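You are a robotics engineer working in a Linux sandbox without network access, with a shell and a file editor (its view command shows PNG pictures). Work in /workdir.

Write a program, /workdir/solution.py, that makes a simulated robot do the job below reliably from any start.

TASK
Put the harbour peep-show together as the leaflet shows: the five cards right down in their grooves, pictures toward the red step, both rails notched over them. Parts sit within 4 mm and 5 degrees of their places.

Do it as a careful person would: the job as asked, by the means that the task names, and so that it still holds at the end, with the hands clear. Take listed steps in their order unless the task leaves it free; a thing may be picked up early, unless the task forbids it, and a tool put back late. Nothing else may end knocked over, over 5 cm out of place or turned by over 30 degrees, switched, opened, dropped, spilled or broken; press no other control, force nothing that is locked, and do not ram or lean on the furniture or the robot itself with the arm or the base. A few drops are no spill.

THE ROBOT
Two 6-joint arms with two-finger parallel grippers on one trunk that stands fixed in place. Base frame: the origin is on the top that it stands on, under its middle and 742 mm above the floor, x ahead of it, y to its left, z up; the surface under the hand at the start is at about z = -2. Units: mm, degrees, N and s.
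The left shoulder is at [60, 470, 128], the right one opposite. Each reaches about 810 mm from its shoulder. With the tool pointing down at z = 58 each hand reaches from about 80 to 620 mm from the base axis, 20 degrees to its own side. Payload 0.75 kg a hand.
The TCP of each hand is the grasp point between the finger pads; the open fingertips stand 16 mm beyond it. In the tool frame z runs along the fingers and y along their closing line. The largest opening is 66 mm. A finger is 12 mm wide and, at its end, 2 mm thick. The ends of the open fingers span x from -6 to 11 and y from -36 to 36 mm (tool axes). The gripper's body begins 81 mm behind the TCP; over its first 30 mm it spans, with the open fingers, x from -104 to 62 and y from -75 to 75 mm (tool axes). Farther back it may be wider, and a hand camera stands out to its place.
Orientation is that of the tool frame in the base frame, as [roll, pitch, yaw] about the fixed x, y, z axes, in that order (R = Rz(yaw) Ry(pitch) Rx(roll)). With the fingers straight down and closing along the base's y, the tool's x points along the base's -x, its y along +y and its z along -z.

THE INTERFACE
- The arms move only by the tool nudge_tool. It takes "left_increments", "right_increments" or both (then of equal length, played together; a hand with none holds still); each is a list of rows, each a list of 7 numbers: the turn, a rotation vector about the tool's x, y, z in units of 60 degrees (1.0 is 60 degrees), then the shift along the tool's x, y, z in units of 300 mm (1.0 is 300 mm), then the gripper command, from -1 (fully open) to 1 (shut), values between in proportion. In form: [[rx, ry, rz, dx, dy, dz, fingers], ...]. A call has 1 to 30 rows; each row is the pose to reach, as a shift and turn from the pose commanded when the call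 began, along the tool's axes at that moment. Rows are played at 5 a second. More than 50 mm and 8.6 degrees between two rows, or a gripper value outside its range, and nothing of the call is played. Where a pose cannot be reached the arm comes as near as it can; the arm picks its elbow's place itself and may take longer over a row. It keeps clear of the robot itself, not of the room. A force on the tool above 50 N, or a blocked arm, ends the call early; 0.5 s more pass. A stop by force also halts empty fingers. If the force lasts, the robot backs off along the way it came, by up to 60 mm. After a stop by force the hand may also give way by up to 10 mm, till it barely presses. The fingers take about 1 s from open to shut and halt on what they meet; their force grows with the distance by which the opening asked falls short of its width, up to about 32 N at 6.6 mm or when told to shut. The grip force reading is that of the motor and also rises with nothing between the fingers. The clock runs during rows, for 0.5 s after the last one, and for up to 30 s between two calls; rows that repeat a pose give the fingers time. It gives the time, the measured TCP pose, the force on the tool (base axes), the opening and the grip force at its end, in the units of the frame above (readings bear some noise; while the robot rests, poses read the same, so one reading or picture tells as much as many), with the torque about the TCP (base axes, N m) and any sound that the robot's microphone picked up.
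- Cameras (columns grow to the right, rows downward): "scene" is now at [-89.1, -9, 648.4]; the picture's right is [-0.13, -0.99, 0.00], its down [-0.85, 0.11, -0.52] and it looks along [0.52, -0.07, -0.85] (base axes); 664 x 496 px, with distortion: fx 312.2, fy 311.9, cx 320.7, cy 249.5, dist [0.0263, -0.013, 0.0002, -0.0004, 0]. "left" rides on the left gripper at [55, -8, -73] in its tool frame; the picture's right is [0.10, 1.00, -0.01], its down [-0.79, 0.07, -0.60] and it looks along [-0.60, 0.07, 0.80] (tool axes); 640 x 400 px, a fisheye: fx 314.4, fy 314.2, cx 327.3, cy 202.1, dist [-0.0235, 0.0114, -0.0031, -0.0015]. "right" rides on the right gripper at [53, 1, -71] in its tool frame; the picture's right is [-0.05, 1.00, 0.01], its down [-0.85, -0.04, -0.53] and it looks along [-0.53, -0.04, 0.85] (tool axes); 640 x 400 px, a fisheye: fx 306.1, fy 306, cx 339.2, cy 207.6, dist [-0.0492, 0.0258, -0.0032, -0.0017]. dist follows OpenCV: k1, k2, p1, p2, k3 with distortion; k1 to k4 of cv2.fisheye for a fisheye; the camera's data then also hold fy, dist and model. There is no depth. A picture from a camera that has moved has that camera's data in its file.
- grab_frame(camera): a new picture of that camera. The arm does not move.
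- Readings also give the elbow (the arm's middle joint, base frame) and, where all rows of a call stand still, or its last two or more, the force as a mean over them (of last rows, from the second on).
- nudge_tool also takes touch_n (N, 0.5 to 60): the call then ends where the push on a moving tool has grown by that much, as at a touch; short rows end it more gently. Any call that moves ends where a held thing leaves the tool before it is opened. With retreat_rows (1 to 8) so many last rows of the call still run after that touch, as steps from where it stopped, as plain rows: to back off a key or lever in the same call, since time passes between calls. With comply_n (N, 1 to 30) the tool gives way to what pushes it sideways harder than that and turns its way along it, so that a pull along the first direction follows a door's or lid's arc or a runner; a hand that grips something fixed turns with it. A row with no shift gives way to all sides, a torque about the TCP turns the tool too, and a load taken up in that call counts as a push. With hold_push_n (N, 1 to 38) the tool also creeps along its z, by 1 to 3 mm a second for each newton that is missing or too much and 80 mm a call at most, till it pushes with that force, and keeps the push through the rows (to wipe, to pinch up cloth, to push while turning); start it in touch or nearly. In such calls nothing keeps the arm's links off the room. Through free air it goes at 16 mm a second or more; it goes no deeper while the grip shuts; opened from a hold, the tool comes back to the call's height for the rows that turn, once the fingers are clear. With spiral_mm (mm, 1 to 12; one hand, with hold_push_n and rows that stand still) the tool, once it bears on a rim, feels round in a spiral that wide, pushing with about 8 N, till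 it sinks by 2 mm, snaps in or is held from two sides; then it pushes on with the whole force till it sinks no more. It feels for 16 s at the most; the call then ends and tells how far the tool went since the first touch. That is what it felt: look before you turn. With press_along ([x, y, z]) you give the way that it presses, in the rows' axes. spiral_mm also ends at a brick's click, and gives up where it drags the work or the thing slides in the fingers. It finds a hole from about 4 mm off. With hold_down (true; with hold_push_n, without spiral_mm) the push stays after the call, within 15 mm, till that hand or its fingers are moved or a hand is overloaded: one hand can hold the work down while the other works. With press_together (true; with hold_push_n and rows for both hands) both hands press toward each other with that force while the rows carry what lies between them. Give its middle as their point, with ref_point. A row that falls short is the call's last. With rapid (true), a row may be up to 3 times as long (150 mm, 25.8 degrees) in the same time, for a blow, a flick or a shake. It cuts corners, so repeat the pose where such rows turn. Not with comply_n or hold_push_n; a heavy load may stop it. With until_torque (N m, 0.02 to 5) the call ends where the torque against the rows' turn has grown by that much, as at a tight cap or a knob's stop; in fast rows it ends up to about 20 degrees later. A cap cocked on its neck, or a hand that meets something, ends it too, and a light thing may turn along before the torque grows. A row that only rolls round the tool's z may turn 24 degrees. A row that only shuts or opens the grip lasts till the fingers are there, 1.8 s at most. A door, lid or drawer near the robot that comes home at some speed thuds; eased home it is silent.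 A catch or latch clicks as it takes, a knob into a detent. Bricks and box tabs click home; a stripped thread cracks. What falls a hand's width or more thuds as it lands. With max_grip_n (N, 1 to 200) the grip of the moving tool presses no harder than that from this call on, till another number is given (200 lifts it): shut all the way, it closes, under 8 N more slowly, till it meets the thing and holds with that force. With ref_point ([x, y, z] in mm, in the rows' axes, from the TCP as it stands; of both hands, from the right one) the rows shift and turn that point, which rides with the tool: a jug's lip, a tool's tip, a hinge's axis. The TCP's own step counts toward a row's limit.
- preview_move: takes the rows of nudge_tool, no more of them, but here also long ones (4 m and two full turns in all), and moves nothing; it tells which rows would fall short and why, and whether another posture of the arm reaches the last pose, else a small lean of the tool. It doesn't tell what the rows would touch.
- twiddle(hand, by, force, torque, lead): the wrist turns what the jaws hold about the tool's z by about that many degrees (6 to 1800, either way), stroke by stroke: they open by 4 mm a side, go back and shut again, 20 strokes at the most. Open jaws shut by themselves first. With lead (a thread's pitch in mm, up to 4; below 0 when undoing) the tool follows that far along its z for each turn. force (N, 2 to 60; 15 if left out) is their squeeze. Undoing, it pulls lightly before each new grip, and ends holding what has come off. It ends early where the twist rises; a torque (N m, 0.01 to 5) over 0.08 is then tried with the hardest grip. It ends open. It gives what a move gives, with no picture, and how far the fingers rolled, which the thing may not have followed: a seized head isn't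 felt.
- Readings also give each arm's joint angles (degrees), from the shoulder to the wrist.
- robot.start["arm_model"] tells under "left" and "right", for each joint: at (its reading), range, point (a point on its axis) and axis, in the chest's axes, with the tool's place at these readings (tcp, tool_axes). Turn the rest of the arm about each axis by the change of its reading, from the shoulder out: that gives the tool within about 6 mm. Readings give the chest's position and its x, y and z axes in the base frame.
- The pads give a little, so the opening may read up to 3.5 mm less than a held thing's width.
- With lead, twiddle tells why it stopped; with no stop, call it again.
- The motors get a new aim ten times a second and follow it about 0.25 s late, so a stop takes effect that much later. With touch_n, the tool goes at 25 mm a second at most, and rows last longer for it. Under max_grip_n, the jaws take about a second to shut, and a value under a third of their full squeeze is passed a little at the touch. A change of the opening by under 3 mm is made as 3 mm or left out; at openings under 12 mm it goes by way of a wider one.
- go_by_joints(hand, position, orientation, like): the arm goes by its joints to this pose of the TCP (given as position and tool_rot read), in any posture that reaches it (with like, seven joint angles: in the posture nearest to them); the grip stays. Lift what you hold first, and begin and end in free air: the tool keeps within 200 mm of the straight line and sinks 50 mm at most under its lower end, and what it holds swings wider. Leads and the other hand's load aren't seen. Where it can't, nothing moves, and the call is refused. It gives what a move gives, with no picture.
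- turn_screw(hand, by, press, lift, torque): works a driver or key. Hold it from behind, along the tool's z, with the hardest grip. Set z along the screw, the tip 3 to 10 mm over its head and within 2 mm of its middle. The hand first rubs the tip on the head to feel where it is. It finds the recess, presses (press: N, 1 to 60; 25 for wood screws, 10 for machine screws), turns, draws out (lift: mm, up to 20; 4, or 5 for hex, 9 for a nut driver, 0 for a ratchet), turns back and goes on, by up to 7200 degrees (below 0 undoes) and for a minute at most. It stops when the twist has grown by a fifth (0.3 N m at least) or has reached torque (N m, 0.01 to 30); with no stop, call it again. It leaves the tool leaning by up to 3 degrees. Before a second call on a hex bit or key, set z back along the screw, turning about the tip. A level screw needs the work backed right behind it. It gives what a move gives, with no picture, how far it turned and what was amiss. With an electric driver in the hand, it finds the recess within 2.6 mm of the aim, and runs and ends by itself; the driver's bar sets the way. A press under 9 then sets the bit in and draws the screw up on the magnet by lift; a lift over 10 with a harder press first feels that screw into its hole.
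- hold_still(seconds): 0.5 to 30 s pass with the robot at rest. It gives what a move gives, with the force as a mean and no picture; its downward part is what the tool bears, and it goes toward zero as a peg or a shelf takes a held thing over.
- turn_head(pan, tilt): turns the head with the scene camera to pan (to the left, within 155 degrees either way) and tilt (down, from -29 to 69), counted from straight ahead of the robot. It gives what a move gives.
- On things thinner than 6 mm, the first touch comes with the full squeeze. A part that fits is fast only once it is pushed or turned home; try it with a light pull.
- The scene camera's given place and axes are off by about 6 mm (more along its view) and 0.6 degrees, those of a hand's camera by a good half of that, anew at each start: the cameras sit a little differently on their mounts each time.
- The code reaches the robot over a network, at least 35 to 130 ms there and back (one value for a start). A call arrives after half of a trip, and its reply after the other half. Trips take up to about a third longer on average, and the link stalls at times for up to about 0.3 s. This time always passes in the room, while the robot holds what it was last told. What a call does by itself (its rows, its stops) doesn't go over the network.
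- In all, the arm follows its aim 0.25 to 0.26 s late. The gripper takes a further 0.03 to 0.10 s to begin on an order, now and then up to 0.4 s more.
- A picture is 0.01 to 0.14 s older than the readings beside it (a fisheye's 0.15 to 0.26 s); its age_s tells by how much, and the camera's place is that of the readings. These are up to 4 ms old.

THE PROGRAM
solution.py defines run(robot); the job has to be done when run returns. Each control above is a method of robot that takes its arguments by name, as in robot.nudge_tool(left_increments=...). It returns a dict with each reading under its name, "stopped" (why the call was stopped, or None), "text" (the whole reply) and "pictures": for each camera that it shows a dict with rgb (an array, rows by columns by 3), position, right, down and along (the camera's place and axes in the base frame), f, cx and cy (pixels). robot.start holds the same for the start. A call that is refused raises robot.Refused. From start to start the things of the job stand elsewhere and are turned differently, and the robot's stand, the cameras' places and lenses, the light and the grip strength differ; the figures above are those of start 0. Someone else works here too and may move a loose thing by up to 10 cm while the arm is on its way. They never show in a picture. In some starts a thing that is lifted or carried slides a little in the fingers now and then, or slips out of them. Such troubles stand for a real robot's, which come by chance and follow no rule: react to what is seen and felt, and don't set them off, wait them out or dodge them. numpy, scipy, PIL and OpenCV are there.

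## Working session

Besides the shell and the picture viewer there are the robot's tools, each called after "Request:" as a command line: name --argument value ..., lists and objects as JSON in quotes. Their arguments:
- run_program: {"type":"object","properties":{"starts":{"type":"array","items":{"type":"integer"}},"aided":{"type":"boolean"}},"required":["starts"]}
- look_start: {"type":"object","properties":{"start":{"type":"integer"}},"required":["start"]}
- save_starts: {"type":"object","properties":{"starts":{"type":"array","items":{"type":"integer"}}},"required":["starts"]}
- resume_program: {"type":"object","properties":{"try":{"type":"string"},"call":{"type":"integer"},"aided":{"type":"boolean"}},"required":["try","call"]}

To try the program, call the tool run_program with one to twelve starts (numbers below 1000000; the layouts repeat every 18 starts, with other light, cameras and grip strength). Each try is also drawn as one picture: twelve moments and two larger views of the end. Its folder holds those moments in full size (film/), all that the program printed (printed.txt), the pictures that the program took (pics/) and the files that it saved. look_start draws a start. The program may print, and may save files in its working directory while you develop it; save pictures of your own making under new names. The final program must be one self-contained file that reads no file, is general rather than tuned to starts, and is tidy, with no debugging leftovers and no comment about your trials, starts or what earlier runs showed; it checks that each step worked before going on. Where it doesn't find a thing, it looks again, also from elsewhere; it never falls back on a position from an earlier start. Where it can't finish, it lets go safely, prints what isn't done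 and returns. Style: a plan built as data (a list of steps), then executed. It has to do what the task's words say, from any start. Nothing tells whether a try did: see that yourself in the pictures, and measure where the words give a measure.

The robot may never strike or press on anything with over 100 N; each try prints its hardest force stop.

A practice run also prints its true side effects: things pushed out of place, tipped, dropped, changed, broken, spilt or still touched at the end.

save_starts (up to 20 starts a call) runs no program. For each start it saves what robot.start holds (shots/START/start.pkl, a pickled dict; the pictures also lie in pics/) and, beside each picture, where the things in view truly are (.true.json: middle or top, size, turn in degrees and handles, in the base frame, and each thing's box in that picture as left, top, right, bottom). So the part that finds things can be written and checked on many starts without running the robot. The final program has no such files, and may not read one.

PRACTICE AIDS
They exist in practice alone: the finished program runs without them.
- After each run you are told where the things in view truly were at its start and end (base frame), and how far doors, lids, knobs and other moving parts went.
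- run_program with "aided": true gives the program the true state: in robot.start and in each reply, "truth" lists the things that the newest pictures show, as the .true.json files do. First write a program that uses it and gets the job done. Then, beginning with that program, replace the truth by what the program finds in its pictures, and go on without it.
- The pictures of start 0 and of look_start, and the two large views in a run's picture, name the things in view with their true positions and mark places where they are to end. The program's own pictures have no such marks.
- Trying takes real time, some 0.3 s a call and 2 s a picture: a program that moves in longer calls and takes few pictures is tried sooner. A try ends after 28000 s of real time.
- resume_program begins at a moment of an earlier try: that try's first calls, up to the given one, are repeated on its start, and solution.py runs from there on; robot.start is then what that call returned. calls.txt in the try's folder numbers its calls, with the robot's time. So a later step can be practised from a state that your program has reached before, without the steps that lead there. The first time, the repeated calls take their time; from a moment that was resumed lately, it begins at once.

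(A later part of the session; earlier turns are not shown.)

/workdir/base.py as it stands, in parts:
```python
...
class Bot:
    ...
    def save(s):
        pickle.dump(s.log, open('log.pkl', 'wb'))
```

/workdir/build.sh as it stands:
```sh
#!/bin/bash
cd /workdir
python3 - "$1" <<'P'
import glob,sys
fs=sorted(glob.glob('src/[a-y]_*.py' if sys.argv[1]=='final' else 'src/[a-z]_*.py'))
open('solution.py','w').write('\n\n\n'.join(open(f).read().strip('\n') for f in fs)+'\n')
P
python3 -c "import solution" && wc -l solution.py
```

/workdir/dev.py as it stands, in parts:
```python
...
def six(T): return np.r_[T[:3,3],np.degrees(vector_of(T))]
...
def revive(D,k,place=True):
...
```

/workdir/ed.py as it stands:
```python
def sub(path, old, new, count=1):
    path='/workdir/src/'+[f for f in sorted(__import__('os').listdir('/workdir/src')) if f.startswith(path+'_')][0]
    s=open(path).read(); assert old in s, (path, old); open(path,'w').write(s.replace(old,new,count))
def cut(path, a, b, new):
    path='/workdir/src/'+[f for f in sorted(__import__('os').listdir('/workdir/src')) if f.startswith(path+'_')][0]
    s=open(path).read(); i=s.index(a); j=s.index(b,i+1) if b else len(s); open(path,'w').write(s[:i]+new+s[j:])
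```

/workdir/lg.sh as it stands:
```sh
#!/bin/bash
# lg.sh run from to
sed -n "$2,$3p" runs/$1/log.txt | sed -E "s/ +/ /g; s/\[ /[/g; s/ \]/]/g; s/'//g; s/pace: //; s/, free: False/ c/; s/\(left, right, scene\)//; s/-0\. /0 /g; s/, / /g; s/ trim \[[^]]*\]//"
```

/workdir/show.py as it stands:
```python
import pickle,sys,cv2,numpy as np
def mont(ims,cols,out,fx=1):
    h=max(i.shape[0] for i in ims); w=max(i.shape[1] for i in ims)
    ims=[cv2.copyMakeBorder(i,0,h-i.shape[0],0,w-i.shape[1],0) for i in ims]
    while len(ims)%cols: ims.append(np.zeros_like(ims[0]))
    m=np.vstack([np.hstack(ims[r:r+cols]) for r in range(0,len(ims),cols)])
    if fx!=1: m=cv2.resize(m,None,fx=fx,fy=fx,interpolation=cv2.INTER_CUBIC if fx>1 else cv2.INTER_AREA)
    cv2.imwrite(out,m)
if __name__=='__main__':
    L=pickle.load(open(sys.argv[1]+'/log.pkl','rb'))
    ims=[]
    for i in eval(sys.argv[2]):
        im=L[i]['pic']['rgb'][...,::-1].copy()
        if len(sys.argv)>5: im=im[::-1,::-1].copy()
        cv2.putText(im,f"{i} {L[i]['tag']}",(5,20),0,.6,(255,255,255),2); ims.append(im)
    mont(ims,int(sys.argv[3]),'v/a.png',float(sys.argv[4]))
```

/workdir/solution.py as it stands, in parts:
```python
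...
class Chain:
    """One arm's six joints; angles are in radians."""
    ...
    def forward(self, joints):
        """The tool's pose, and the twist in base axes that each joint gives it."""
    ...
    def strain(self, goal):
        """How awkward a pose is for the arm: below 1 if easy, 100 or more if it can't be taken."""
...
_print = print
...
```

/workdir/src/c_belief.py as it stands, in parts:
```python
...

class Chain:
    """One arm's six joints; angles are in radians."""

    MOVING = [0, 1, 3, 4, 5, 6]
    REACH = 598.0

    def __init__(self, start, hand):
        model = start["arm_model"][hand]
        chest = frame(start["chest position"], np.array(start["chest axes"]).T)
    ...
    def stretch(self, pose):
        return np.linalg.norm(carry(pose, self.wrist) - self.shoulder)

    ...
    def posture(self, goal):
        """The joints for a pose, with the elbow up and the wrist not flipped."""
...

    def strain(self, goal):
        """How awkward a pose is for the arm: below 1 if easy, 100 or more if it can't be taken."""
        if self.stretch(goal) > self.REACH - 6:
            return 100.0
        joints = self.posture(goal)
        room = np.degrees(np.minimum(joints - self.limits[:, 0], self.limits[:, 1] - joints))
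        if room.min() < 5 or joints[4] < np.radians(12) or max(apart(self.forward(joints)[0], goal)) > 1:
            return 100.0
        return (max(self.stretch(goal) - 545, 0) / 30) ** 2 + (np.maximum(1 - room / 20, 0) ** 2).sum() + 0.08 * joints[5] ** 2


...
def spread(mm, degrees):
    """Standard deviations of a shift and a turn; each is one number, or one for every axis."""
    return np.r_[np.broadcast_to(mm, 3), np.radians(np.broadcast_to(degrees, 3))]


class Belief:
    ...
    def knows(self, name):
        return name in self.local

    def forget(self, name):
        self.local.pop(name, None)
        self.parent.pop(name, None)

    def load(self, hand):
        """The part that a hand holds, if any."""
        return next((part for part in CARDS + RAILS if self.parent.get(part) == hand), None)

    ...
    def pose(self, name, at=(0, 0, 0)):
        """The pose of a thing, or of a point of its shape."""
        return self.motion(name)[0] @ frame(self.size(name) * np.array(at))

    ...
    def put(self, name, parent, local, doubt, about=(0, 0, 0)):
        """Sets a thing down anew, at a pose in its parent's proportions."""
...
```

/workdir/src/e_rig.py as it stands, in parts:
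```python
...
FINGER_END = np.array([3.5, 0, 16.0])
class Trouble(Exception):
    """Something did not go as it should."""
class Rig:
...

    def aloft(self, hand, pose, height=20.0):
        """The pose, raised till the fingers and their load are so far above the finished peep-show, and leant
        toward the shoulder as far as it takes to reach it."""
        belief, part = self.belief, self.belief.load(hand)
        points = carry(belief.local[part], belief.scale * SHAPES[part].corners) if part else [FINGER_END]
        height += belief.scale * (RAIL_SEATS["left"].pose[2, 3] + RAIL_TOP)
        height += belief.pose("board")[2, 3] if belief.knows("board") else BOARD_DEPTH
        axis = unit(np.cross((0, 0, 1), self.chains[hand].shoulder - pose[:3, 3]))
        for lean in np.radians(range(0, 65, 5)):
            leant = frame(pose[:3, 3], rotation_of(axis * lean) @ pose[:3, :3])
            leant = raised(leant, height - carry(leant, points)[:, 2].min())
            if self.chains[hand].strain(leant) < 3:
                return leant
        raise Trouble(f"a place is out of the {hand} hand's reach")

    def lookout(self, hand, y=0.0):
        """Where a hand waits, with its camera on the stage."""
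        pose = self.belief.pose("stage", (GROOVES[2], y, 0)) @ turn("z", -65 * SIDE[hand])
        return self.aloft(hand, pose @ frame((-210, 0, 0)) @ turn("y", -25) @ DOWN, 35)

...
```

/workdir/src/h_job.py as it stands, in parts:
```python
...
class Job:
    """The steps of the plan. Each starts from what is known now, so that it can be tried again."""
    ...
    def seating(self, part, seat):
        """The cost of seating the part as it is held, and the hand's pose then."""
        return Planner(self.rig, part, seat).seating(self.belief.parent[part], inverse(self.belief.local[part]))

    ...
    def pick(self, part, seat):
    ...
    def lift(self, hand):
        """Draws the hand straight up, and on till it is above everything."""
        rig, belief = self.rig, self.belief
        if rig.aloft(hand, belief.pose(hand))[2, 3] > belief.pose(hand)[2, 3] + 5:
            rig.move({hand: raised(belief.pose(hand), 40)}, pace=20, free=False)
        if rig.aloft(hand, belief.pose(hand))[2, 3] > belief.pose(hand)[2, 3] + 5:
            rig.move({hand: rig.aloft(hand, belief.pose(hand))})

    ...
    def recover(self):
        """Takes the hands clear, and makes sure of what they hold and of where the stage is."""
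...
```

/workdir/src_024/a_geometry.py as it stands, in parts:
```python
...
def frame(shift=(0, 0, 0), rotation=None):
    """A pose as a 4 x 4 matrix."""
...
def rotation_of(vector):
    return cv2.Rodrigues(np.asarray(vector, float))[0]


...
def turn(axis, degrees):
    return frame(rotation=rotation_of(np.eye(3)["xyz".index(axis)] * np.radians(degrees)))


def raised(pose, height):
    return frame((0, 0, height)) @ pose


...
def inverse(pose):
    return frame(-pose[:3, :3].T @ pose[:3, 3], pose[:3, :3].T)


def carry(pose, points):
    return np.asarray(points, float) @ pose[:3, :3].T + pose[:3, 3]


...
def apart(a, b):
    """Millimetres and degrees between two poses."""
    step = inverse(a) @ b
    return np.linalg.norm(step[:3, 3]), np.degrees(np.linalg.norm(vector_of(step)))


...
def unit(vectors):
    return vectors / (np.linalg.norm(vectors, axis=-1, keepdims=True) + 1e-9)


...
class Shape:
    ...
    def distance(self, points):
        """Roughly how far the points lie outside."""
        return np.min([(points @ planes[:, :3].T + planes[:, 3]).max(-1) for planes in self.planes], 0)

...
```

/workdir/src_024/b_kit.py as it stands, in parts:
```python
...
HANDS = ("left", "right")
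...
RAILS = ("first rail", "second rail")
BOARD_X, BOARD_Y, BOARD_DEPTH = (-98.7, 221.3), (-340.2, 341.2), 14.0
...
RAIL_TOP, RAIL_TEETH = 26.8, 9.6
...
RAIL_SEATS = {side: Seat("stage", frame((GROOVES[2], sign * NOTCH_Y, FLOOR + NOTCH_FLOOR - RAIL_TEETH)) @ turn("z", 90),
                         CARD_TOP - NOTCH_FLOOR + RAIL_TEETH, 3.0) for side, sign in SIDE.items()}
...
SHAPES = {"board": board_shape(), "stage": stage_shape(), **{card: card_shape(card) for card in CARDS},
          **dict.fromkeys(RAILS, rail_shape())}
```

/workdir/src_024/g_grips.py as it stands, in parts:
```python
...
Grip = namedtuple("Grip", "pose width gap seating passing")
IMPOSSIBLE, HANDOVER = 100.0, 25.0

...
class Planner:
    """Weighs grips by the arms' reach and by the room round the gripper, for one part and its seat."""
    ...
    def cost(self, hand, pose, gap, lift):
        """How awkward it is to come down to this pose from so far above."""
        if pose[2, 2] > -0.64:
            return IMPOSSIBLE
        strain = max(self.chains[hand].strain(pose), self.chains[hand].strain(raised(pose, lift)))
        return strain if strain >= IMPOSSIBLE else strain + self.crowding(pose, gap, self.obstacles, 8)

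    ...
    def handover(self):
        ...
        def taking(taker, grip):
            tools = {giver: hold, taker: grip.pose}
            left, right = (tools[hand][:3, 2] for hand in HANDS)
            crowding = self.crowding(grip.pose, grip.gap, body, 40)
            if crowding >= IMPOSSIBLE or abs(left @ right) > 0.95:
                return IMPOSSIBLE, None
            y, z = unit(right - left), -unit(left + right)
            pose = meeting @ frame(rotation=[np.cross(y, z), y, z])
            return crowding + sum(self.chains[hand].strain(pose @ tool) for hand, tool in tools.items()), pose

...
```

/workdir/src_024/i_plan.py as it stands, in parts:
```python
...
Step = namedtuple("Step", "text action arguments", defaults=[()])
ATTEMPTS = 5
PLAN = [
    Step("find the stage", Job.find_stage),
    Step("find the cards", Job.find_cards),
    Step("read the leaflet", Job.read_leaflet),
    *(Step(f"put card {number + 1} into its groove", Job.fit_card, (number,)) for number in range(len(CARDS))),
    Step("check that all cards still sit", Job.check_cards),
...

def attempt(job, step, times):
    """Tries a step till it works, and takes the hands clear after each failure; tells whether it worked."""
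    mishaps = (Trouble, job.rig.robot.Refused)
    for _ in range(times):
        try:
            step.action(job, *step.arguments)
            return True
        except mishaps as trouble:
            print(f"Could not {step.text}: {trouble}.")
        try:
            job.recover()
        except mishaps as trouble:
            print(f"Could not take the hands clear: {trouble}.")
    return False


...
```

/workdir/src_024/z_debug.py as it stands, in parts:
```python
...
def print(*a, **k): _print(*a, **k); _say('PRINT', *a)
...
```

```bash
cd /workdir && ./lg.sh 027_start214 375 395; python3 - <<'E'
from PIL import Image
import json
d='runs/026_start214/pics/'
fs=['296_right','299_right','300_scene','307_right']
W=Image.new('RGB',(1280,800))
for i,f in enumerate(fs):
    W.paste(Image.open(d+f+'.png').resize((640,400)),(i%2*640,i//2*400))
    j=json.load(open(d+f+'.json')); print(f,j['position'],j['along'],j['right'])
W.save('v/x214.png')
E
```

```text
CHOOSE second rail right [0. 17. 26.8 -127.3 127.3 0.] [11.6 42. 0. 3.] [161. -174.3 3.3 -0.7 0.7 150.7]
 mv t322 r [152. -188. 180.] err [0.1 1.1 -2.5] [-0.6 -0.4 0.2] F [-1.5 -5.2 -2.7] o 41.6 
 mv t322 l [143. 134. 185.] err [1.5 -0.5 -2.4] [0.4 0.2 0.2] F [-0.3 4.7 -1.4] o 65.9 
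 mv t324 r [152. -188. 90.] err [0.2 -0.7 -0.5] [0 -0.1 0.1] F [0.7 0.5 3.5] o 41.6 
 LOOK 62 (right scene) | r:r 1.00 0.0 | r:s 0.97 3.3 | s:s 0.81 0.1
 al second rail 0.99 [0.3 -0.1 0.3 0 -0.9 -0.]
 mv t326 r [153. -189. 60.] err [0.2 0.9 0.6] [-0.1 0. -0.2] F [0.4 1.8 3.4] o 41.6 
 LOOK 63 (right scene) | r:r 1.00 0.0 | r:s 0.94 1.2 | s:s 0.81 0.2
 al second rail 1.00 [0.5 0. 0.5 -0.1 -1.1 0.1]
 mv t328 r [152. -189. 31.] err [0.4 0.9 0.4] [0. -0.2 -0.4] F [-0.6 1.0 3.1] o 41.6 {15 c}
 grip right 0 -> 10.6 33.3 [-1.3 0.2 1.6 0.1 0 -0.1]
 mv t332 r [152. -189. 70.] err [1.4 0.2 1.9] [0.7 -0.4 -0.5] F [1.1 -1.5 -4.4] o 10.6 {20 c}
 mv t334 r [154. -189. 180.] err [-0.2 -0.8 2.3] [0.6 -0.1 -0.2] F [1.2 0.7 -4.3] o 10.6 
 LOOK 64 (right scene) | r:s 0.93 1.9 | s:s 0.81 0.2
 al second rail 0.92 [0.5 -0.2 0.4 0.3 -0.7 0.3]
INSERT second rail
 mv t348 r [258. -52. 179.] err [-0.4 -0.4 -3.7] [-0.7 0.6 0.7] F [-4.0 -7.6 -3.5] o 10.6 
 mv t348 l [143. 134. 185.] err [0.6 -0.7 3.5] [-0.5 -0.4 -0.1] F [1.9 -5.3 1.7] o 65.9 
 LOOK 65  | l:l 0.97 0.0 | l:s 0.80 0.7 | r:s 0.81 1.7 | s:s 0.84 0.2
 al second rail 0.83 [0.1 0.7 -0.3 -0.5 -0.5 -0.2]
 al second rail 0.79 [-0.7 0.5 -0.1 -0.6 0.9 -0.5]
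296_right [190.6, -120.9, 165.7] [-0.3432, -0.4071, -0.8465] [0.8174, -0.5735, -0.0557]
299_right [191.8, -120.1, 136.9] [-0.3533, -0.3935, -0.8487] [0.8189, -0.5688, -0.077]
300_scene [-87.9, 0.1, 649.1] [0.5313, 0.0005, -0.8472] [0.001, -1.0, 0.0]
307_right [185.0, -49.2, 257.2] [0.5045, 0.0257, -0.863] [0.0289, 0.9985, 0.0467]
```

View /workdir/v/x214.png

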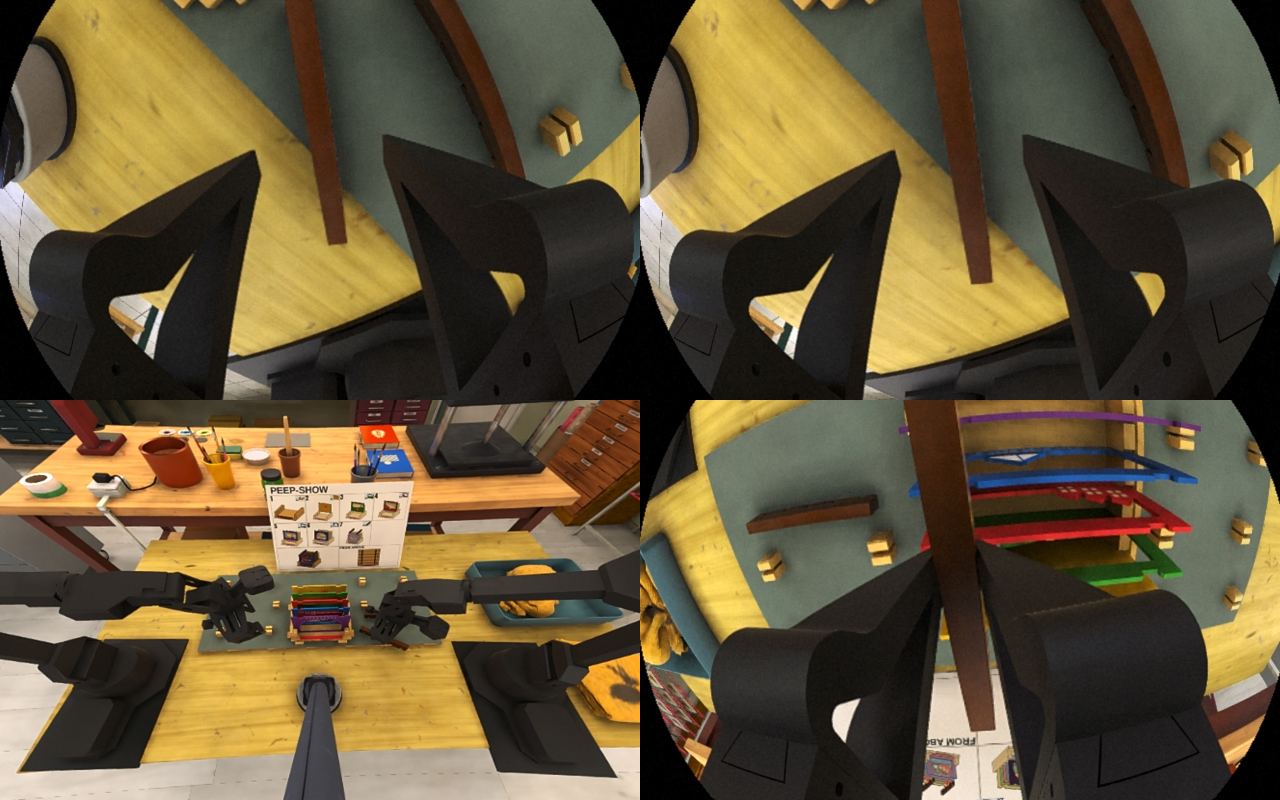

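```bash
cd /workdir && python3 - <<'E'
import pickle, numpy as np, glob
import solution as S
from solution import *
D=pickle.load(open('runs/027_start214/looks.pkl','rb'))
ch=Chain(D['start'],'right'); S._print(np.degrees(ch.limits))
for m in D['moves']:
    if m['h']=='r' or m['h']=='right':
        if 320<m['t']<350: S._print(m['t'],np.degrees(m['q']).round(1), ch.strain(ch.forward(m['q'])[0]))
b=D['looks'][64]['belief']; S._print(np.degrees(b['offsets']['right']))
# room to limits in all runs
rooms=[]
for f in sorted(glob.glob('runs/0[12]*/looks.pkl')):
    if f[5:8] not in ('013','017','018','022'): continue
    D=pickle.load(open(f,'rb'))
    if 'moves' not in D: continue
    r=[np.degrees(np.minimum(m['q']-ch.limits[:,0],ch.limits[:,1]-m['q'])) for m in D['moves']]
    rooms.append(np.min(r,0))
S._print(np.sort(np.array(rooms),0)[:12].round(1))
E
```

```text
[[-175.  175.]
 [-104.   70.]
 [   2.  178.]
 [-175.  175.]
 [-105.  126.]
 [-175.  175.]]
321.7 [  72.2  -10.7  110.2    2.    79.2 -171.3] 100.0
323.6 [  71.7   -5.5  122.5    2.4   61.2 -171.5] 100.0
325.7 [  70.9   -2.5  125.2    4.    55.1 -173. ] 100.0
328.2 [  70.3    0.9  128.1    5.2   48.3 -174.4] 100.0
330.2 [  70.3    0.9  128.5    5.4   47.9 -174.7] 100.0
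332.1 [  70.1   -4.6  125.4    5.    55.8 -173.8] 100.0
334.1 [  70.   -13.   111.4    4.7   77.6 -172.9] 100.0
347.6 [63.4 20.6 70.   4.8 87.6 58. ] 0.08200425415599562
[ 0.62  0.55  0.9  -3.28  0.85  3.39]
[[ 66.8  27.5  20.9 126.1  13.4   0.6]
 [ 72.6  27.8  25.9 126.1  13.8  46.8]
 [ 73.6  28.1  26.2 126.1  14.1  47.8]
 [ 75.1  28.4  26.2 126.4  14.5  49.4]
 [ 75.6  28.4  28.6 126.4  15.1  49.9]
 [ 75.7  29.4  28.6 126.7  15.1  51.1]
 [ 76.5  29.6  29.1 127.1  15.2  52.9]
 [ 84.4  29.9  30.4 127.1  15.3  53.2]
 [ 85.7  30.1  31.5 127.2  15.4  53.3]
 [ 86.   31.   32.  128.1  15.6  54.4]
 [ 86.   31.1  32.1 128.1  15.6  54.6]
 [ 86.4  31.1  32.2 128.2  15.8  54.6]]
```

```bash
cd /workdir && python3 - <<'E'
from ed import *
sub('c','''    def strain(self, goal):
        """How awkward a pose is for the arm: below 1 if easy, 100 or more if it can't be taken."""
        if self.stretch(goal) > self.REACH - 6:
            return 100.0
''','''    def strain(self, goal, spare=15):
        """How awkward a pose is for the arm, below 1 if easy; every joint has to have so many degrees to spare."""
        if self.stretch(goal) > self.REACH - 6:
            return IMPOSSIBLE
''')
sub('c','''        if room.min() < 5 or joints[4] < np.radians(12) or max(apart(self.forward(joints)[0], goal)) > 1:
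            return 100.0
''','''        if room.min() < spare or joints[4] < np.radians(12) or max(apart(self.forward(joints)[0], goal)) > 1:
            return IMPOSSIBLE
''')
sub('c','spare=15','spare=5')
sub('c','''class Chain:''','''IMPOSSIBLE = 100.0


class Chain:''')
sub('g','IMPOSSIBLE, HANDOVER = 100.0, 25.0','HANDOVER, SPARE = 25.0, 15.0')
sub('g','''max(self.chains[hand].strain(pose), self.chains[hand].strain(raised(pose, lift)))''','''max(self.chains[hand].strain(pose, SPARE), self.chains[hand].strain(raised(pose, lift)))''')
sub('g','''            return crowding + sum(self.chains[hand].strain(pose @ tool) for hand, tool in tools.items()), pose''',
'''            return crowding + sum(self.chains[hand].strain(pose @ tool, SPARE) for hand, tool in tools.items()), pose''')
cut('e','    def aloft(','    def lookout(','''    def climb(self, hand, pose, height=20.0):
        """How far the pose has to rise till the fingers and their load are so far above the finished peep-show."""
        belief, part = self.belief, self.belief.load(hand)
        points = carry(belief.local[part], belief.scale * SHAPES[part].corners) if part else [FINGER_END]
        height += belief.scale * (RAIL_SEATS["left"].pose[2, 3] + RAIL_TOP)
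        height += belief.pose("board")[2, 3] if belief.knows("board") else BOARD_DEPTH
        return height - carry(pose, points)[:, 2].min()

    def aloft(self, hand, pose, height=20.0):
        """The pose at such a height, leant toward the shoulder or turned a little if it takes that to reach it."""
        axis = unit(np.cross((0, 0, 1), self.chains[hand].shoulder - pose[:3, 3]))
        for way, lean in product((0, -10, 10), np.radians(range(0, 65, 5))):
            leant = frame(pose[:3, 3], rotation_of(axis * lean) @ (turn("z", way) @ pose)[:3, :3])
            leant = raised(leant, self.climb(hand, leant, height))
            if self.chains[hand].strain(leant) < 3:
                return leant
        raise Trouble(f"a place is out of the {hand} hand's reach")

''')
sub('h','if rig.aloft(hand, belief.pose(hand))[2, 3] > belief.pose(hand)[2, 3] + 5:','if rig.climb(hand, belief.pose(hand)) > 5:',2)
cut('i','''

def attempt(''',None,'''GIVING_UP = [
    Step("take the hands clear", Job.recover),
    Step("put down what is held", Job.put_away),
]


def attempt(job, step, times):
    """Tries a step till it works, and takes the hands clear before each new try; tells whether it worked."""
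    for failures in range(times):
        try:
            if failures:
                job.recover()
            step.action(job, *step.arguments)
            return True
        except (Trouble, job.rig.robot.Refused) as trouble:
            print(f"Could not {step.text}: {trouble}.")
    return False


def run(robot):
    job = Job(robot)
    for number, step in enumerate(PLAN):
        if not attempt(job, step, ATTEMPTS):
            for last in GIVING_UP:
                attempt(job, last, 2)
            print("Not done: " + "; ".join(left.text for left in PLAN[number:]) + ".")
            return
    print("The peep-show is together.")
''')
E
./build.sh && cat src/i_plan.py | head -30; grep -n "CHOOSE.*rail" runs/022_*/log.txt | awk -F: '{print $1}' | uniq -c
```

```text
1599 solution.py
# ---------------------------------------------------------------- the plan

Step = namedtuple("Step", "text action arguments", defaults=[()])
ATTEMPTS = 5
PLAN = [
    Step("find the stage", Job.find_stage),
    Step("find the cards", Job.find_cards),
    Step("read the leaflet", Job.read_leaflet),
    *(Step(f"put card {number + 1} into its groove", Job.fit_card, (number,)) for number in range(len(CARDS))),
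    Step("check that all cards still sit", Job.check_cards),
    Step("find the rails", Job.find_rails),
    Step("notch the right rail over the cards", Job.fit_rail, ("right",)),
    Step("notch the left rail over the cards", Job.fit_rail, ("left",)),
    Step("check that both rails still sit", Job.check_rails),
]
GIVING_UP = [
    Step("take the hands clear", Job.recover),
    Step("put down what is held", Job.put_away),
]


def attempt(job, step, times):
    """Tries a step till it works, and takes the hands clear before each new try; tells whether it worked."""
    for failures in range(times):
        try:
            if failures:
                job.recover()
            step.action(job, *step.arguments)
            return True
        except (Trouble, job.rig.robot.Refused) as trouble:
      2 runs/022_start0/log.txt
      2 runs/022_start11/log.txt
      2 runs/022_start12/log.txt
      4 runs/022_start13/log.txt
      2 runs/022_start14/log.txt
      2 runs/022_start16/log.txt
      2 runs/022_start3/log.txt
      3 runs/022_start30/log.txt
      3 runs/022_start6/log.txt
      2 runs/022_start61/log.txt
      2 runs/022_start7/log.txt
      2 runs/022_start9/log.txt
```

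```bash
cd /workdir && cat dev.py | head -40; nproc
```

```text
import os; os.environ["OMP_NUM_THREADS"]=os.environ["OPENBLAS_NUM_THREADS"]="1"
import glob,pickle,time,json,copy,sys
for f in sorted(glob.glob('/workdir/src/[a-y]_*.py')): exec(compile(open(f).read(),f,'exec'))
from show import mont
np.set_printoptions(precision=2, suppress=True, linewidth=200)
BOARDS=pickle.load(open('/workdir/boards.pkl','rb'))
def board_true(s):
    b=BOARDS[s%18]; return frame(b[:3])@turn('z',b[3]+.15), b[4]*.95
def six(T): return np.r_[T[:3,3],np.degrees(vector_of(T))]
def reading(r,h): return frame(r[h+'_position'],Rotation.from_euler('xyz',r[h+'_tool_rot'],degrees=True).as_matrix())
def overlay(eyes,cam,f=2,names=None):
    pic=eyes.pictures[cam]; im=cv2.resize(np.clip(pic.rgb[...,::-1],0,255).astype(np.uint8),None,fx=f,fy=f,interpolation=cv2.INTER_CUBIC)
    for o in eyes.outlines([cam],names or [n for n in eyes.shapes if n in eyes.belief.local]):
        o.match(eyes.belief,2); uv=o.linear(eyes.belief)[0]; ok=abs(o.misses(uv))<np.hypot(1,.4*o.zoom)
        for u,k in zip((uv+.5)*f-.5,ok): cv2.circle(im,(int(u[0]*16),int(u[1]*16)),12,(255,255,0) if k else (255,0,255),-1,cv2.LINE_AA,4)
    return im if cam=='scene' else im[::-1,::-1].copy()
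def load(run): return pickle.load(open(glob.glob(f'/workdir/runs/{run}*')[0]+'/looks.pkl','rb'))
def revive(D,k,place=True):
    l=D['looks'][k]; ch={h:Chain(D['start'],h) for h in HANDS}; B=Belief(ch); vars(B).update(copy.deepcopy(l['belief'])); E=Eyes(B)
    for h in HANDS: E.shapes[h]=hand_shape(l['opening'][h])
    E.pictures={c:Picture(dict(d,rgb=cv2.imdecode(d['rgb'],1))) for c,d in l['pics'].items()}
    if place and 'stage' in B.local:
        for h in HANDS:
            if h in E.pictures and l['gap'][h]>25: E.align([h],[h],.7)
        E.q={c:E.align([c],['board','stage'],.4) for c in E.pictures}
    return E
def raw(E,c,f=1):
    im=cv2.resize(np.clip(E.pictures[c].rgb[...,::-1],0,255).astype(np.uint8),None,fx=f,fy=f,interpolation=cv2.INTER_CUBIC)
    return im if c=='scene' else im[::-1,::-1].copy()
2
```

```bash
cd /workdir && cat > t22.py <<'E'
from dev import *
import types
rng=np.random.default_rng(int(sys.argv[1]))
res=[]
for run in sys.argv[2:]:
    D=load(run)
    k=min(i for i,l in enumerate(D['looks']) if all(r in l['belief']['local'] for r in RAILS))
    E=revive(D,k,False); B=E.belief
    rig=types.SimpleNamespace(belief=B,chains=B.chains)
    B.forget(RAILS[1])
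    for n in range(22):
        for _ in range(100):
            P=B.pose('board')@frame((rng.uniform(-170,20),rng.uniform(-240,-130),0))@turn('z',rng.uniform(0,360))
            loc=carry(inverse(B.pose('stage'))@P,B.scale*SHAPES[RAILS[0]].points)/B.scale
            if SHAPES['stage'].distance(loc).min()>14: break
        B.put(RAILS[0],None,P,spread(1,1))
        out=[]
        for sp in (5,15):
            Planner.cost.__globals__['SPARE']=sp
            pl=Planner(rig,RAILS[0],RAIL_SEATS[HANDS[n%2]])
            try:
                h,g,p=pl.pick(); out.append((h[0],round(pl.cost(h,p@g.pose,g.gap,40)+g.seating+pl.seating(h,g.pose)[0],1),round(np.degrees(B.chains[h].posture(p@g.pose)[5]))))
            except Trouble: out.append(None)
        if out[0]!=out[1] or out[0] is None or out[0][1]>5: print(run,six(P)[[0,1,5]].round(),out,flush=True)
E
(timeout 550 python3 t22.py 1 027_start214 022_start12 & timeout 550 python3 t22.py 2 022_start3 022_start14; wait) | sed 's/np.float64//g'
```

```text
022_start3 [ 247. -216. -115.] [('r', (6.1), 54), ('r', (6.1), 54)]
022_start3 [ 187. -220.  169.] [('r', (1.9), 163), ('r', (2.0), -24)]
022_start3 [ 287. -252.  146.] [('r', (2.0), 168), ('r', (2.1), -20)]
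022_start14 [ 228. -200.  -76.] [('r', (5.1), -106), ('r', (5.1), -106)]
```

Request:
run_program --starts '[214,222,223,224,225,226,227,228,229,230,231,232]'

```text
start 214: the program ran to its end; ended at 447 s after 375 calls; force stops 0; side effects: none; picture: runs/028_start214/film.png
truly, at the start (base frame, mm): yellow sky card middle [401.0, -198.0, 61.0], turned -87.0 degrees; green hills card middle [187.0, 209.0, 53.0], turned -87.0 degrees; red houses card middle [379.0, 228.0, 56.0], turned -87.0 degrees; blue boat card middle [294.0, -194.0, 58.0], turned -87.0 degrees; purple curtain card middle [285.0, 197.0, 61.0], turned -87.0 degrees; notched rail middle [249.0, -195.0, 20.0], turned 179.0 degrees; notched rail middle [166.0, -171.0, 20.0], turned 151.0 degrees; grooved stage middle [235.0, 1.0, 30.0], turned -87.0 degrees; peep-show board middle [294.0, 4.0, 12.0], turned -87.0 degrees; peep-show leaflet middle [569.0, -55.0, 126.0], turned -86.0 degrees; round brush middle [723.0, -112.0, 231.0], turned -32.0 degrees; round brush middle [727.0, -160.0, 238.0], turned -32.0 degrees; sap green pigment jar middle [736.0, 160.0, 184.0], turned 163.0 degrees; grey stoneware pot middle [750.0, -133.0, 185.0], turned -32.0 degrees; round brush middle [771.0, -108.0, 224.0], turned -32.0 degrees
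truly, at the end (base frame, mm): yellow sky card middle [295.0, 4.0, 73.0], turned -87.0 degrees; green hills card middle [268.0, 6.0, 64.0], turned -87.0 degrees; red houses card middle [241.0, 4.0, 67.0], turned -87.0 degrees; blue boat card middle [214.0, 0.0, 69.0], turned -87.0 degrees; purple curtain card middle [187.0, -1.0, 73.0], turned -87.0 degrees; notched rail middle [238.0, 52.0, 124.0], turned 93.0 degrees; notched rail middle [244.0, -48.0, 125.0], turned -87.0 degrees; grooved stage middle [235.0, 1.0, 30.0], turned -87.0 degrees; peep-show board middle [294.0, 4.0, 12.0], turned -87.0 degrees; peep-show leaflet middle [569.0, -55.0, 126.0], turned -86.0 degrees
The peep-show is together.
cpu 106 looks 80

start 222: the program ran to its end; ended at 431 s after 403 calls; force stops 0; side effects: none; picture: runs/028_start222/film.png
truly, at the start (base frame, mm): yellow sky card middle [450.0, -251.0, 61.0], turned -92.0 degrees; green hills card middle [274.0, 159.0, 52.0], turned -92.0 degrees; red houses card middle [463.0, 162.0, 55.0], turned -92.0 degrees; blue boat card middle [348.0, -239.0, 57.0], turned -92.0 degrees; purple curtain card middle [369.0, 140.0, 61.0], turned -92.0 degrees; notched rail middle [296.0, -237.0, 21.0], turned 177.0 degrees; notched rail middle [193.0, -219.0, 18.0], turned 144.0 degrees; grooved stage middle [305.0, -46.0, 30.0], turned -92.0 degrees; peep-show board middle [362.0, -47.0, 13.0], turned -92.0 degrees; peep-show leaflet middle [632.0, -55.0, 128.0], turned -92.0 degrees
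truly, at the end (base frame, mm): yellow sky card middle [363.0, -47.0, 72.0], turned -92.0 degrees; green hills card middle [337.0, -43.0, 64.0], turned -92.0 degrees; red houses card middle [311.0, -43.0, 66.0], turned -92.0 degrees; blue boat card middle [285.0, -44.0, 68.0], turned -92.0 degrees; purple curtain card middle [258.0, -44.0, 72.0], turned -92.0 degrees; notched rail middle [309.0, -93.0, 122.0], turned 88.0 degrees; notched rail middle [312.0, 4.0, 122.0], turned -91.0 degrees; grooved stage middle [305.0, -45.0, 30.0], turned -92.0 degrees; peep-show board middle [362.0, -47.0, 13.0], turned -92.0 degrees
[red 5][blu 3]The peep-show is together.
cpu 115 looks 86

start 223: the program ran to its end; ended at 421 s after 381 calls; force stops 0; side effects: none; picture: runs/028_start223/film.png
truly, at the start (base frame, mm): yellow sky card middle [457.0, -233.0, 63.0], turned -84.0 degrees; green hills card middle [233.0, 147.0, 55.0], turned -84.0 degrees; red houses card middle [417.0, 174.0, 57.0], turned -84.0 degrees; blue boat card middle [355.0, -234.0, 59.0], turned -84.0 degrees; purple curtain card middle [326.0, 140.0, 63.0], turned -84.0 degrees; notched rail middle [302.0, -238.0, 24.0], turned -167.0 degrees; notched rail middle [218.0, -254.0, 24.0], turned -40.0 degrees; grooved stage middle [289.0, -50.0, 33.0], turned -84.0 degrees; peep-show board middle [345.0, -44.0, 16.0], turned -84.0 degrees; peep-show leaflet middle [612.0, 64.0, 131.0], turned -84.0 degrees
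truly, at the end (base frame, mm): yellow sky card middle [346.0, -44.0, 74.0], turned -84.0 degrees; green hills card middle [320.0, -44.0, 66.0], turned -84.0 degrees; red houses card middle [294.0, -47.0, 68.0], turned -84.0 degrees; blue boat card middle [269.0, -52.0, 71.0], turned -84.0 degrees; purple curtain card middle [243.0, -54.0, 74.0], turned -84.0 degrees; notched rail middle [300.0, -97.0, 124.0], turned 96.0 degrees; notched rail middle [289.0, -1.0, 124.0], turned -84.0 degrees; grooved stage middle [289.0, -50.0, 33.0], turned -84.0 degrees; peep-show board middle [345.0, -44.0, 16.0], turned -84.0 degrees; peep-show leaflet middle [612.0, 64.0, 131.0], turned -84.0 degrees
The peep-show is together.
cpu 115 looks 82

start 224: the program ran to its end; ended at 416 s after 373 calls; force stops 0; side effects: none; picture: runs/028_start224/film.png
truly, at the start (base frame, mm): yellow sky card middle [391.0, -283.0, 60.0], turned -96.0 degrees; green hills card middle [248.0, 139.0, 52.0], turned -96.0 degrees; red houses card middle [435.0, 128.0, 54.0], turned -96.0 degrees; blue boat card middle [291.0, -263.0, 57.0], turned -96.0 degrees; purple curtain card middle [338.0, 113.0, 60.0], turned -96.0 degrees; notched rail middle [235.0, -259.0, 20.0], turned 176.0 degrees; notched rail middle [130.0, -275.0, 17.0], turned -116.0 degrees; grooved stage middle [263.0, -67.0, 30.0], turned -96.0 degrees; peep-show board middle [320.0, -73.0, 12.0], turned -96.0 degrees; peep-show leaflet middle [589.0, -69.0, 127.0], turned -97.0 degrees; round brush middle [770.0, -294.0, 244.0], turned 15.0 degrees
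truly, at the end (base frame, mm): yellow sky card middle [321.0, -73.0, 71.0], turned -96.0 degrees; green hills card middle [295.0, -68.0, 63.0], turned -96.0 degrees; red houses card middle [269.0, -66.0, 66.0], turned -96.0 degrees; blue boat card middle [242.0, -65.0, 68.0], turned -96.0 degrees; purple curtain card middle [216.0, -62.0, 71.0], turned -96.0 degrees; notched rail middle [263.0, -115.0, 121.0], turned 84.0 degrees; notched rail middle [273.0, -19.0, 121.0], turned 84.0 degrees; grooved stage middle [263.0, -67.0, 30.0], turned -96.0 degrees; peep-show board middle [320.0, -73.0, 12.0], turned -96.0 degrees; peep-show leaflet middle [589.0, -69.0, 127.0], turned -97.0 degrees
The peep-show is together.
cpu 107 looks 80

start 225: the program ran to its end; ended at 423 s after 386 calls; force stops 0; side effects: none; picture: runs/028_start225/film.png
truly, at the start (base frame, mm): yellow sky card middle [388.0, -208.0, 58.0], turned -86.0 degrees; green hills card middle [164.0, 191.0, 49.0], turned -86.0 degrees; red houses card middle [355.0, 215.0, 52.0], turned -86.0 degrees; blue boat card middle [282.0, -207.0, 54.0], turned -86.0 degrees; purple curtain card middle [260.0, 181.0, 58.0], turned -86.0 degrees; notched rail middle [212.0, -239.0, 17.0], turned 13.0 degrees; notched rail middle [84.0, -191.0, 4.0], turned -22.0 degrees; peep-show board middle [276.0, -10.0, 9.0], turned -86.0 degrees; peep-show leaflet middle [553.0, 15.0, 123.0], turned -85.0 degrees; grooved stage middle [218.0, -14.0, 27.0], turned -86.0 degrees; round brush middle [709.0, -70.0, 228.0], turned -1.0 degrees; round brush middle [737.0, -109.0, 235.0], turned -1.0 degrees; sap green pigment jar middle [731.0, 140.0, 184.0], turned 139.0 degrees; grey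 stoneware pot middle [742.0, -75.0, 182.0], turned -1.0 degrees; round brush middle [747.0, -42.0, 221.0], turned -1.0 degrees; round brush middle [774.0, -79.0, 214.0], turned -1.0 degrees
truly, at the end (base frame, mm): yellow sky card middle [277.0, -9.0, 70.0], turned -85.0 degrees; green hills card middle [250.0, -9.0, 61.0], turned -85.0 degrees; red houses card middle [224.0, -12.0, 64.0], turned -85.0 degrees; blue boat card middle [197.0, -17.0, 66.0], turned -85.0 degrees; purple curtain card middle [170.0, -19.0, 70.0], turned -85.0 degrees; notched rail middle [228.0, -64.0, 121.0], turned 95.0 degrees; notched rail middle [220.0, 35.0, 121.0], turned 95.0 degrees; grooved stage middle [218.0, -15.0, 27.0], turned -85.0 degrees; peep-show board middle [276.0, -10.0, 9.0], turned -86.0 degrees
The peep-show is together.
cpu 117 looks 82

start 226: the program ran to its end; ended at 479 s after 395 calls; force stops 0; side effects: none; picture: runs/028_start226/film.png
truly, at the start (base frame, mm): yellow sky card middle [393.0, -278.0, 66.0], turned -96.0 degrees; green hills card middle [244.0, 146.0, 57.0], turned -95.0 degrees; red houses card middle [433.0, 137.0, 60.0], turned -95.0 degrees; blue boat card middle [291.0, -258.0, 62.0], turned -95.0 degrees; purple curtain card middle [338.0, 121.0, 66.0], turned -96.0 degrees; notched rail middle [225.0, -273.0, 26.0], turned -165.0 degrees; notched rail middle [98.0, -236.0, 19.0], turned -125.0 degrees; grooved stage middle [261.0, -61.0, 35.0], turned -96.0 degrees; peep-show board middle [318.0, -67.0, 18.0], turned -96.0 degrees; peep-show leaflet middle [590.0, -69.0, 132.0], turned -97.0 degrees
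truly, at the end (base frame, mm): yellow sky card middle [320.0, -66.0, 77.0], turned -96.0 degrees; green hills card middle [293.0, -61.0, 69.0], turned -95.0 degrees; red houses card middle [267.0, -59.0, 72.0], turned -96.0 degrees; blue boat card middle [241.0, -59.0, 74.0], turned -95.0 degrees; purple curtain card middle [214.0, -56.0, 77.0], turned -95.0 degrees; notched rail middle [262.0, -110.0, 128.0], turned 85.0 degrees; notched rail middle [271.0, -12.0, 128.0], turned 85.0 degrees; grooved stage middle [261.0, -61.0, 35.0], turned -95.0 degrees; peep-show board middle [318.0, -67.0, 18.0], turned -96.0 degrees; peep-show leaflet middle [590.0, -69.0, 132.0], turned -97.0 degrees
[red 6]The peep-show is together.
cpu 135 looks 84

start 227: the program ran to its end; ended at 441 s after 377 calls; force stops 0; side effects: none; picture: runs/028_start227/film.png
truly, at the start (base frame, mm): yellow sky card middle [422.0, -229.0, 62.0], turned -89.0 degrees; green hills card middle [232.0, 169.0, 54.0], turned -89.0 degrees; red houses card middle [417.0, 179.0, 57.0], turned -89.0 degrees; blue boat card middle [320.0, -221.0, 59.0], turned -89.0 degrees; purple curtain card middle [324.0, 154.0, 63.0], turned -89.0 degrees; notched rail middle [243.0, -217.0, 23.0], turned 3.0 degrees; notched rail middle [123.0, -255.0, 10.0], turned 160.0 degrees; grooved stage middle [271.0, -32.0, 32.0], turned -89.0 degrees; peep-show board middle [327.0, -31.0, 15.0], turned -89.0 degrees; peep-show leaflet middle [594.0, -99.0, 130.0], turned -89.0 degrees
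truly, at the end (base frame, mm): yellow sky card middle [328.0, -32.0, 74.0], turned -89.0 degrees; green hills card middle [302.0, -30.0, 65.0], turned -89.0 degrees; red houses card middle [276.0, -31.0, 68.0], turned -89.0 degrees; blue boat card middle [250.0, -33.0, 70.0], turned -89.0 degrees; purple curtain card middle [225.0, -34.0, 74.0], turned -89.0 degrees; notched rail middle [277.0, -81.0, 123.0], turned -89.0 degrees; notched rail middle [275.0, 15.0, 123.0], turned -89.0 degrees; grooved stage middle [271.0, -33.0, 32.0], turned -89.0 degrees; peep-show board middle [327.0, -31.0, 15.0], turned -89.0 degrees; peep-show leaflet middle [594.0, -99.0, 130.0], turned -89.0 degrees
[pur 3]The peep-show is together.
cpu 112 looks 81

start 228: the program ran to its end; ended at 514 s after 436 calls; force stops 0; side effects: none; picture: runs/028_start228/film.png
truly, at the start (base frame, mm): yellow sky card middle [394.0, -225.0, 63.0], turned -85.0 degrees; green hills card middle [174.0, 164.0, 54.0], turned -85.0 degrees; red houses card middle [360.0, 189.0, 57.0], turned -85.0 degrees; blue boat card middle [291.0, -224.0, 59.0], turned -85.0 degrees; purple curtain card middle [270.0, 156.0, 63.0], turned -85.0 degrees; notched rail middle [227.0, -255.0, 23.0], turned -164.0 degrees; notched rail middle [128.0, -265.0, 18.0], turned 72.0 degrees; peep-show board middle [284.0, -31.0, 15.0], turned -85.0 degrees; grooved stage middle [227.0, -36.0, 32.0], turned -85.0 degrees; peep-show leaflet middle [553.0, -9.0, 129.0], turned -85.0 degrees; round brush middle [719.0, -142.0, 236.0], turned 17.0 degrees; sap green pigment jar middle [782.0, 107.0, 187.0], turned 75.0 degrees
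truly, at the end (base frame, mm): yellow sky card middle [286.0, -32.0, 74.0], turned -85.0 degrees; green hills card middle [259.0, -32.0, 65.0], turned -85.0 degrees; red houses card middle [233.0, -34.0, 68.0], turned -85.0 degrees; blue boat card middle [207.0, -38.0, 70.0], turned -85.0 degrees; purple curtain card middle [181.0, -41.0, 74.0], turned -85.0 degrees; notched rail middle [237.0, -85.0, 124.0], turned 94.0 degrees; notched rail middle [229.0, 12.0, 124.0], turned 95.0 degrees; grooved stage middle [227.0, -36.0, 32.0], turned -85.0 degrees; peep-show board middle [284.0, -31.0, 15.0], turned -85.0 degrees
[fir 5]Could not notch the right rail over the cards: the first rail did not stay in its seat.
[sec 3]The peep-show is together.
cpu 135 looks 93

start 229: the program ran to its end; ended at 407 s after 378 calls; force stops 0; side effects: none; picture: runs/028_start229/film.png
truly, at the start (base frame, mm): yellow sky card middle [423.0, -270.0, 68.0], turned -97.0 degrees; green hills card middle [278.0, 176.0, 59.0], turned -97.0 degrees; red houses card middle [475.0, 162.0, 62.0], turned -97.0 degrees; blue boat card middle [316.0, -248.0, 64.0], turned -97.0 degrees; purple curtain card middle [375.0, 147.0, 68.0], turned -97.0 degrees; notched rail middle [264.0, -258.0, 26.0], turned 160.0 degrees; notched rail middle [126.0, -192.0, 20.0], turned 126.0 degrees; grooved stage middle [291.0, -41.0, 36.0], turned -97.0 degrees; peep-show board middle [350.0, -48.0, 18.0], turned -97.0 degrees; peep-show leaflet middle [618.0, -80.0, 132.0], turned -97.0 degrees
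truly, at the end (base frame, mm): yellow sky card middle [352.0, -48.0, 80.0], turned -97.0 degrees; green hills card middle [324.0, -42.0, 71.0], turned -97.0 degrees; red houses card middle [297.0, -40.0, 74.0], turned -97.0 degrees; blue boat card middle [269.0, -38.0, 76.0], turned -97.0 degrees; purple curtain card middle [242.0, -35.0, 80.0], turned -97.0 degrees; notched rail middle [290.0, -92.0, 133.0], turned 83.0 degrees; notched rail middle [303.0, 10.0, 133.0], turned -97.0 degrees; grooved stage middle [291.0, -41.0, 36.0], turned -97.0 degrees; peep-show board middle [350.0, -48.0, 18.0], turned -97.0 degrees
The peep-show is together.
cpu 105 looks 81

start 230: the program ran to its end; ended at 436 s after 374 calls; force stops 0; side effects: none; picture: runs/028_start230/film.png
truly, at the start (base frame, mm): yellow sky card middle [377.0, -266.0, 63.0], turned -92.0 degrees; green hills card middle [200.0, 156.0, 54.0], turned -92.0 degrees; red houses card middle [392.0, 158.0, 57.0], turned -92.0 degrees; blue boat card middle [272.0, -253.0, 59.0], turned -92.0 degrees; purple curtain card middle [294.0, 136.0, 63.0], turned -92.0 degrees; notched rail middle [198.0, -276.0, 22.0], turned 169.0 degrees; notched rail middle [82.0, -277.0, 16.0], turned 77.0 degrees; peep-show board middle [288.0, -56.0, 14.0], turned -92.0 degrees; grooved stage middle [230.0, -54.0, 32.0], turned -92.0 degrees; peep-show leaflet middle [558.0, -66.0, 128.0], turned -92.0 degrees
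truly, at the end (base frame, mm): yellow sky card middle [289.0, -56.0, 74.0], turned -92.0 degrees; green hills card middle [263.0, -53.0, 66.0], turned -92.0 degrees; red houses card middle [236.0, -53.0, 69.0], turned -92.0 degrees; blue boat card middle [209.0, -54.0, 71.0], turned -92.0 degrees; purple curtain card middle [182.0, -53.0, 74.0], turned -92.0 degrees; notched rail middle [234.0, -104.0, 126.0], turned 88.0 degrees; notched rail middle [237.0, -5.0, 126.0], turned -92.0 degrees; grooved stage middle [230.0, -54.0, 32.0], turned -92.0 degrees; peep-show board middle [288.0, -56.0, 14.0], turned -92.0 degrees
[gre 5]The peep-show is together.
cpu 128 looks 80

start 231: the program ran to its end; ended at 460 s after 405 calls; force stops 0; side effects: none; picture: runs/028_start231/film.png
truly, at the start (base frame, mm): yellow sky card middle [427.0, -243.0, 61.0], turned -91.0 degrees; green hills card middle [249.0, 164.0, 53.0], turned -91.0 degrees; red houses card middle [437.0, 168.0, 56.0], turned -91.0 degrees; blue boat card middle [324.0, -231.0, 58.0], turned -91.0 degrees; purple curtain card middle [342.0, 145.0, 61.0], turned -91.0 degrees; notched rail middle [279.0, -230.0, 22.0], turned 170.0 degrees; notched rail middle [142.0, -235.0, 2.0], turned -14.0 degrees; grooved stage middle [281.0, -39.0, 31.0], turned -91.0 degrees; peep-show board middle [338.0, -41.0, 14.0], turned -91.0 degrees; peep-show leaflet middle [612.0, -60.0, 129.0], turned -93.0 degrees
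truly, at the end (base frame, mm): yellow sky card middle [339.0, -41.0, 73.0], turned -91.0 degrees; green hills card middle [313.0, -38.0, 64.0], turned -91.0 degrees; red houses card middle [287.0, -38.0, 67.0], turned -91.0 degrees; blue boat card middle [261.0, -39.0, 69.0], turned -91.0 degrees; purple curtain card middle [235.0, -38.0, 73.0], turned -91.0 degrees; notched rail middle [286.0, -87.0, 122.0], turned 89.0 degrees; notched rail middle [288.0, 9.0, 122.0], turned -92.0 degrees; grooved stage middle [281.0, -39.0, 31.0], turned -91.0 degrees; peep-show board middle [338.0, -41.0, 14.0], turned -91.0 degrees
The peep-show is together.
cpu 121 looks 86

start 232: the program ran to its end; ended at 424 s after 382 calls; force stops 0; side effects: none; picture: runs/028_start232/film.png
truly, at the start (base frame, mm): yellow sky card middle [401.0, -198.0, 61.0], turned -87.0 degrees; green hills card middle [187.0, 209.0, 53.0], turned -87.0 degrees; red houses card middle [379.0, 228.0, 56.0], turned -87.0 degrees; blue boat card middle [295.0, -194.0, 58.0], turned -87.0 degrees; purple curtain card middle [285.0, 197.0, 61.0], turned -87.0 degrees; notched rail middle [249.0, -195.0, 20.0], turned 179.0 degrees; notched rail middle [166.0, -171.0, 20.0], turned 151.0 degrees; grooved stage middle [235.0, 1.0, 30.0], turned -87.0 degrees; peep-show board middle [294.0, 4.0, 12.0], turned -87.0 degrees; peep-show leaflet middle [569.0, -55.0, 126.0], turned -86.0 degrees; sap green pigment jar middle [736.0, 160.0, 184.0], turned 163.0 degrees; round brush middle [723.0, -112.0, 231.0], turned -32.0 degrees; round brush middle [727.0, -160.0, 238.0], turned -32.0 degrees; grey stoneware pot middle [750.0, -133.0, 185.0], turned -32.0 degrees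; round brush middle [771.0, -108.0, 224.0], turned -32.0 degrees; round brush middle [774.0, -154.0, 217.0], turned -32.0 degrees
truly, at the end (base frame, mm): yellow sky card middle [295.0, 3.0, 73.0], turned -87.0 degrees; green hills card middle [268.0, 4.0, 64.0], turned -87.0 degrees; red houses card middle [241.0, 2.0, 67.0], turned -87.0 degrees; blue boat card middle [214.0, -1.0, 69.0], turned -87.0 degrees; purple curtain card middle [187.0, -2.0, 73.0], turned -87.0 degrees; notched rail middle [238.0, 51.0, 124.0], turned 93.0 degrees; notched rail middle [243.0, -50.0, 124.0], turned 93.0 degrees; grooved stage middle [235.0, 1.0, 30.0], turned -87.0 degrees; peep-show board middle [294.0, 4.0, 12.0], turned -87.0 degrees; peep-show leaflet middle [569.0, -55.0, 126.0], turned -86.0 degrees
The peep-show is together.
cpu 103 looks 82
```

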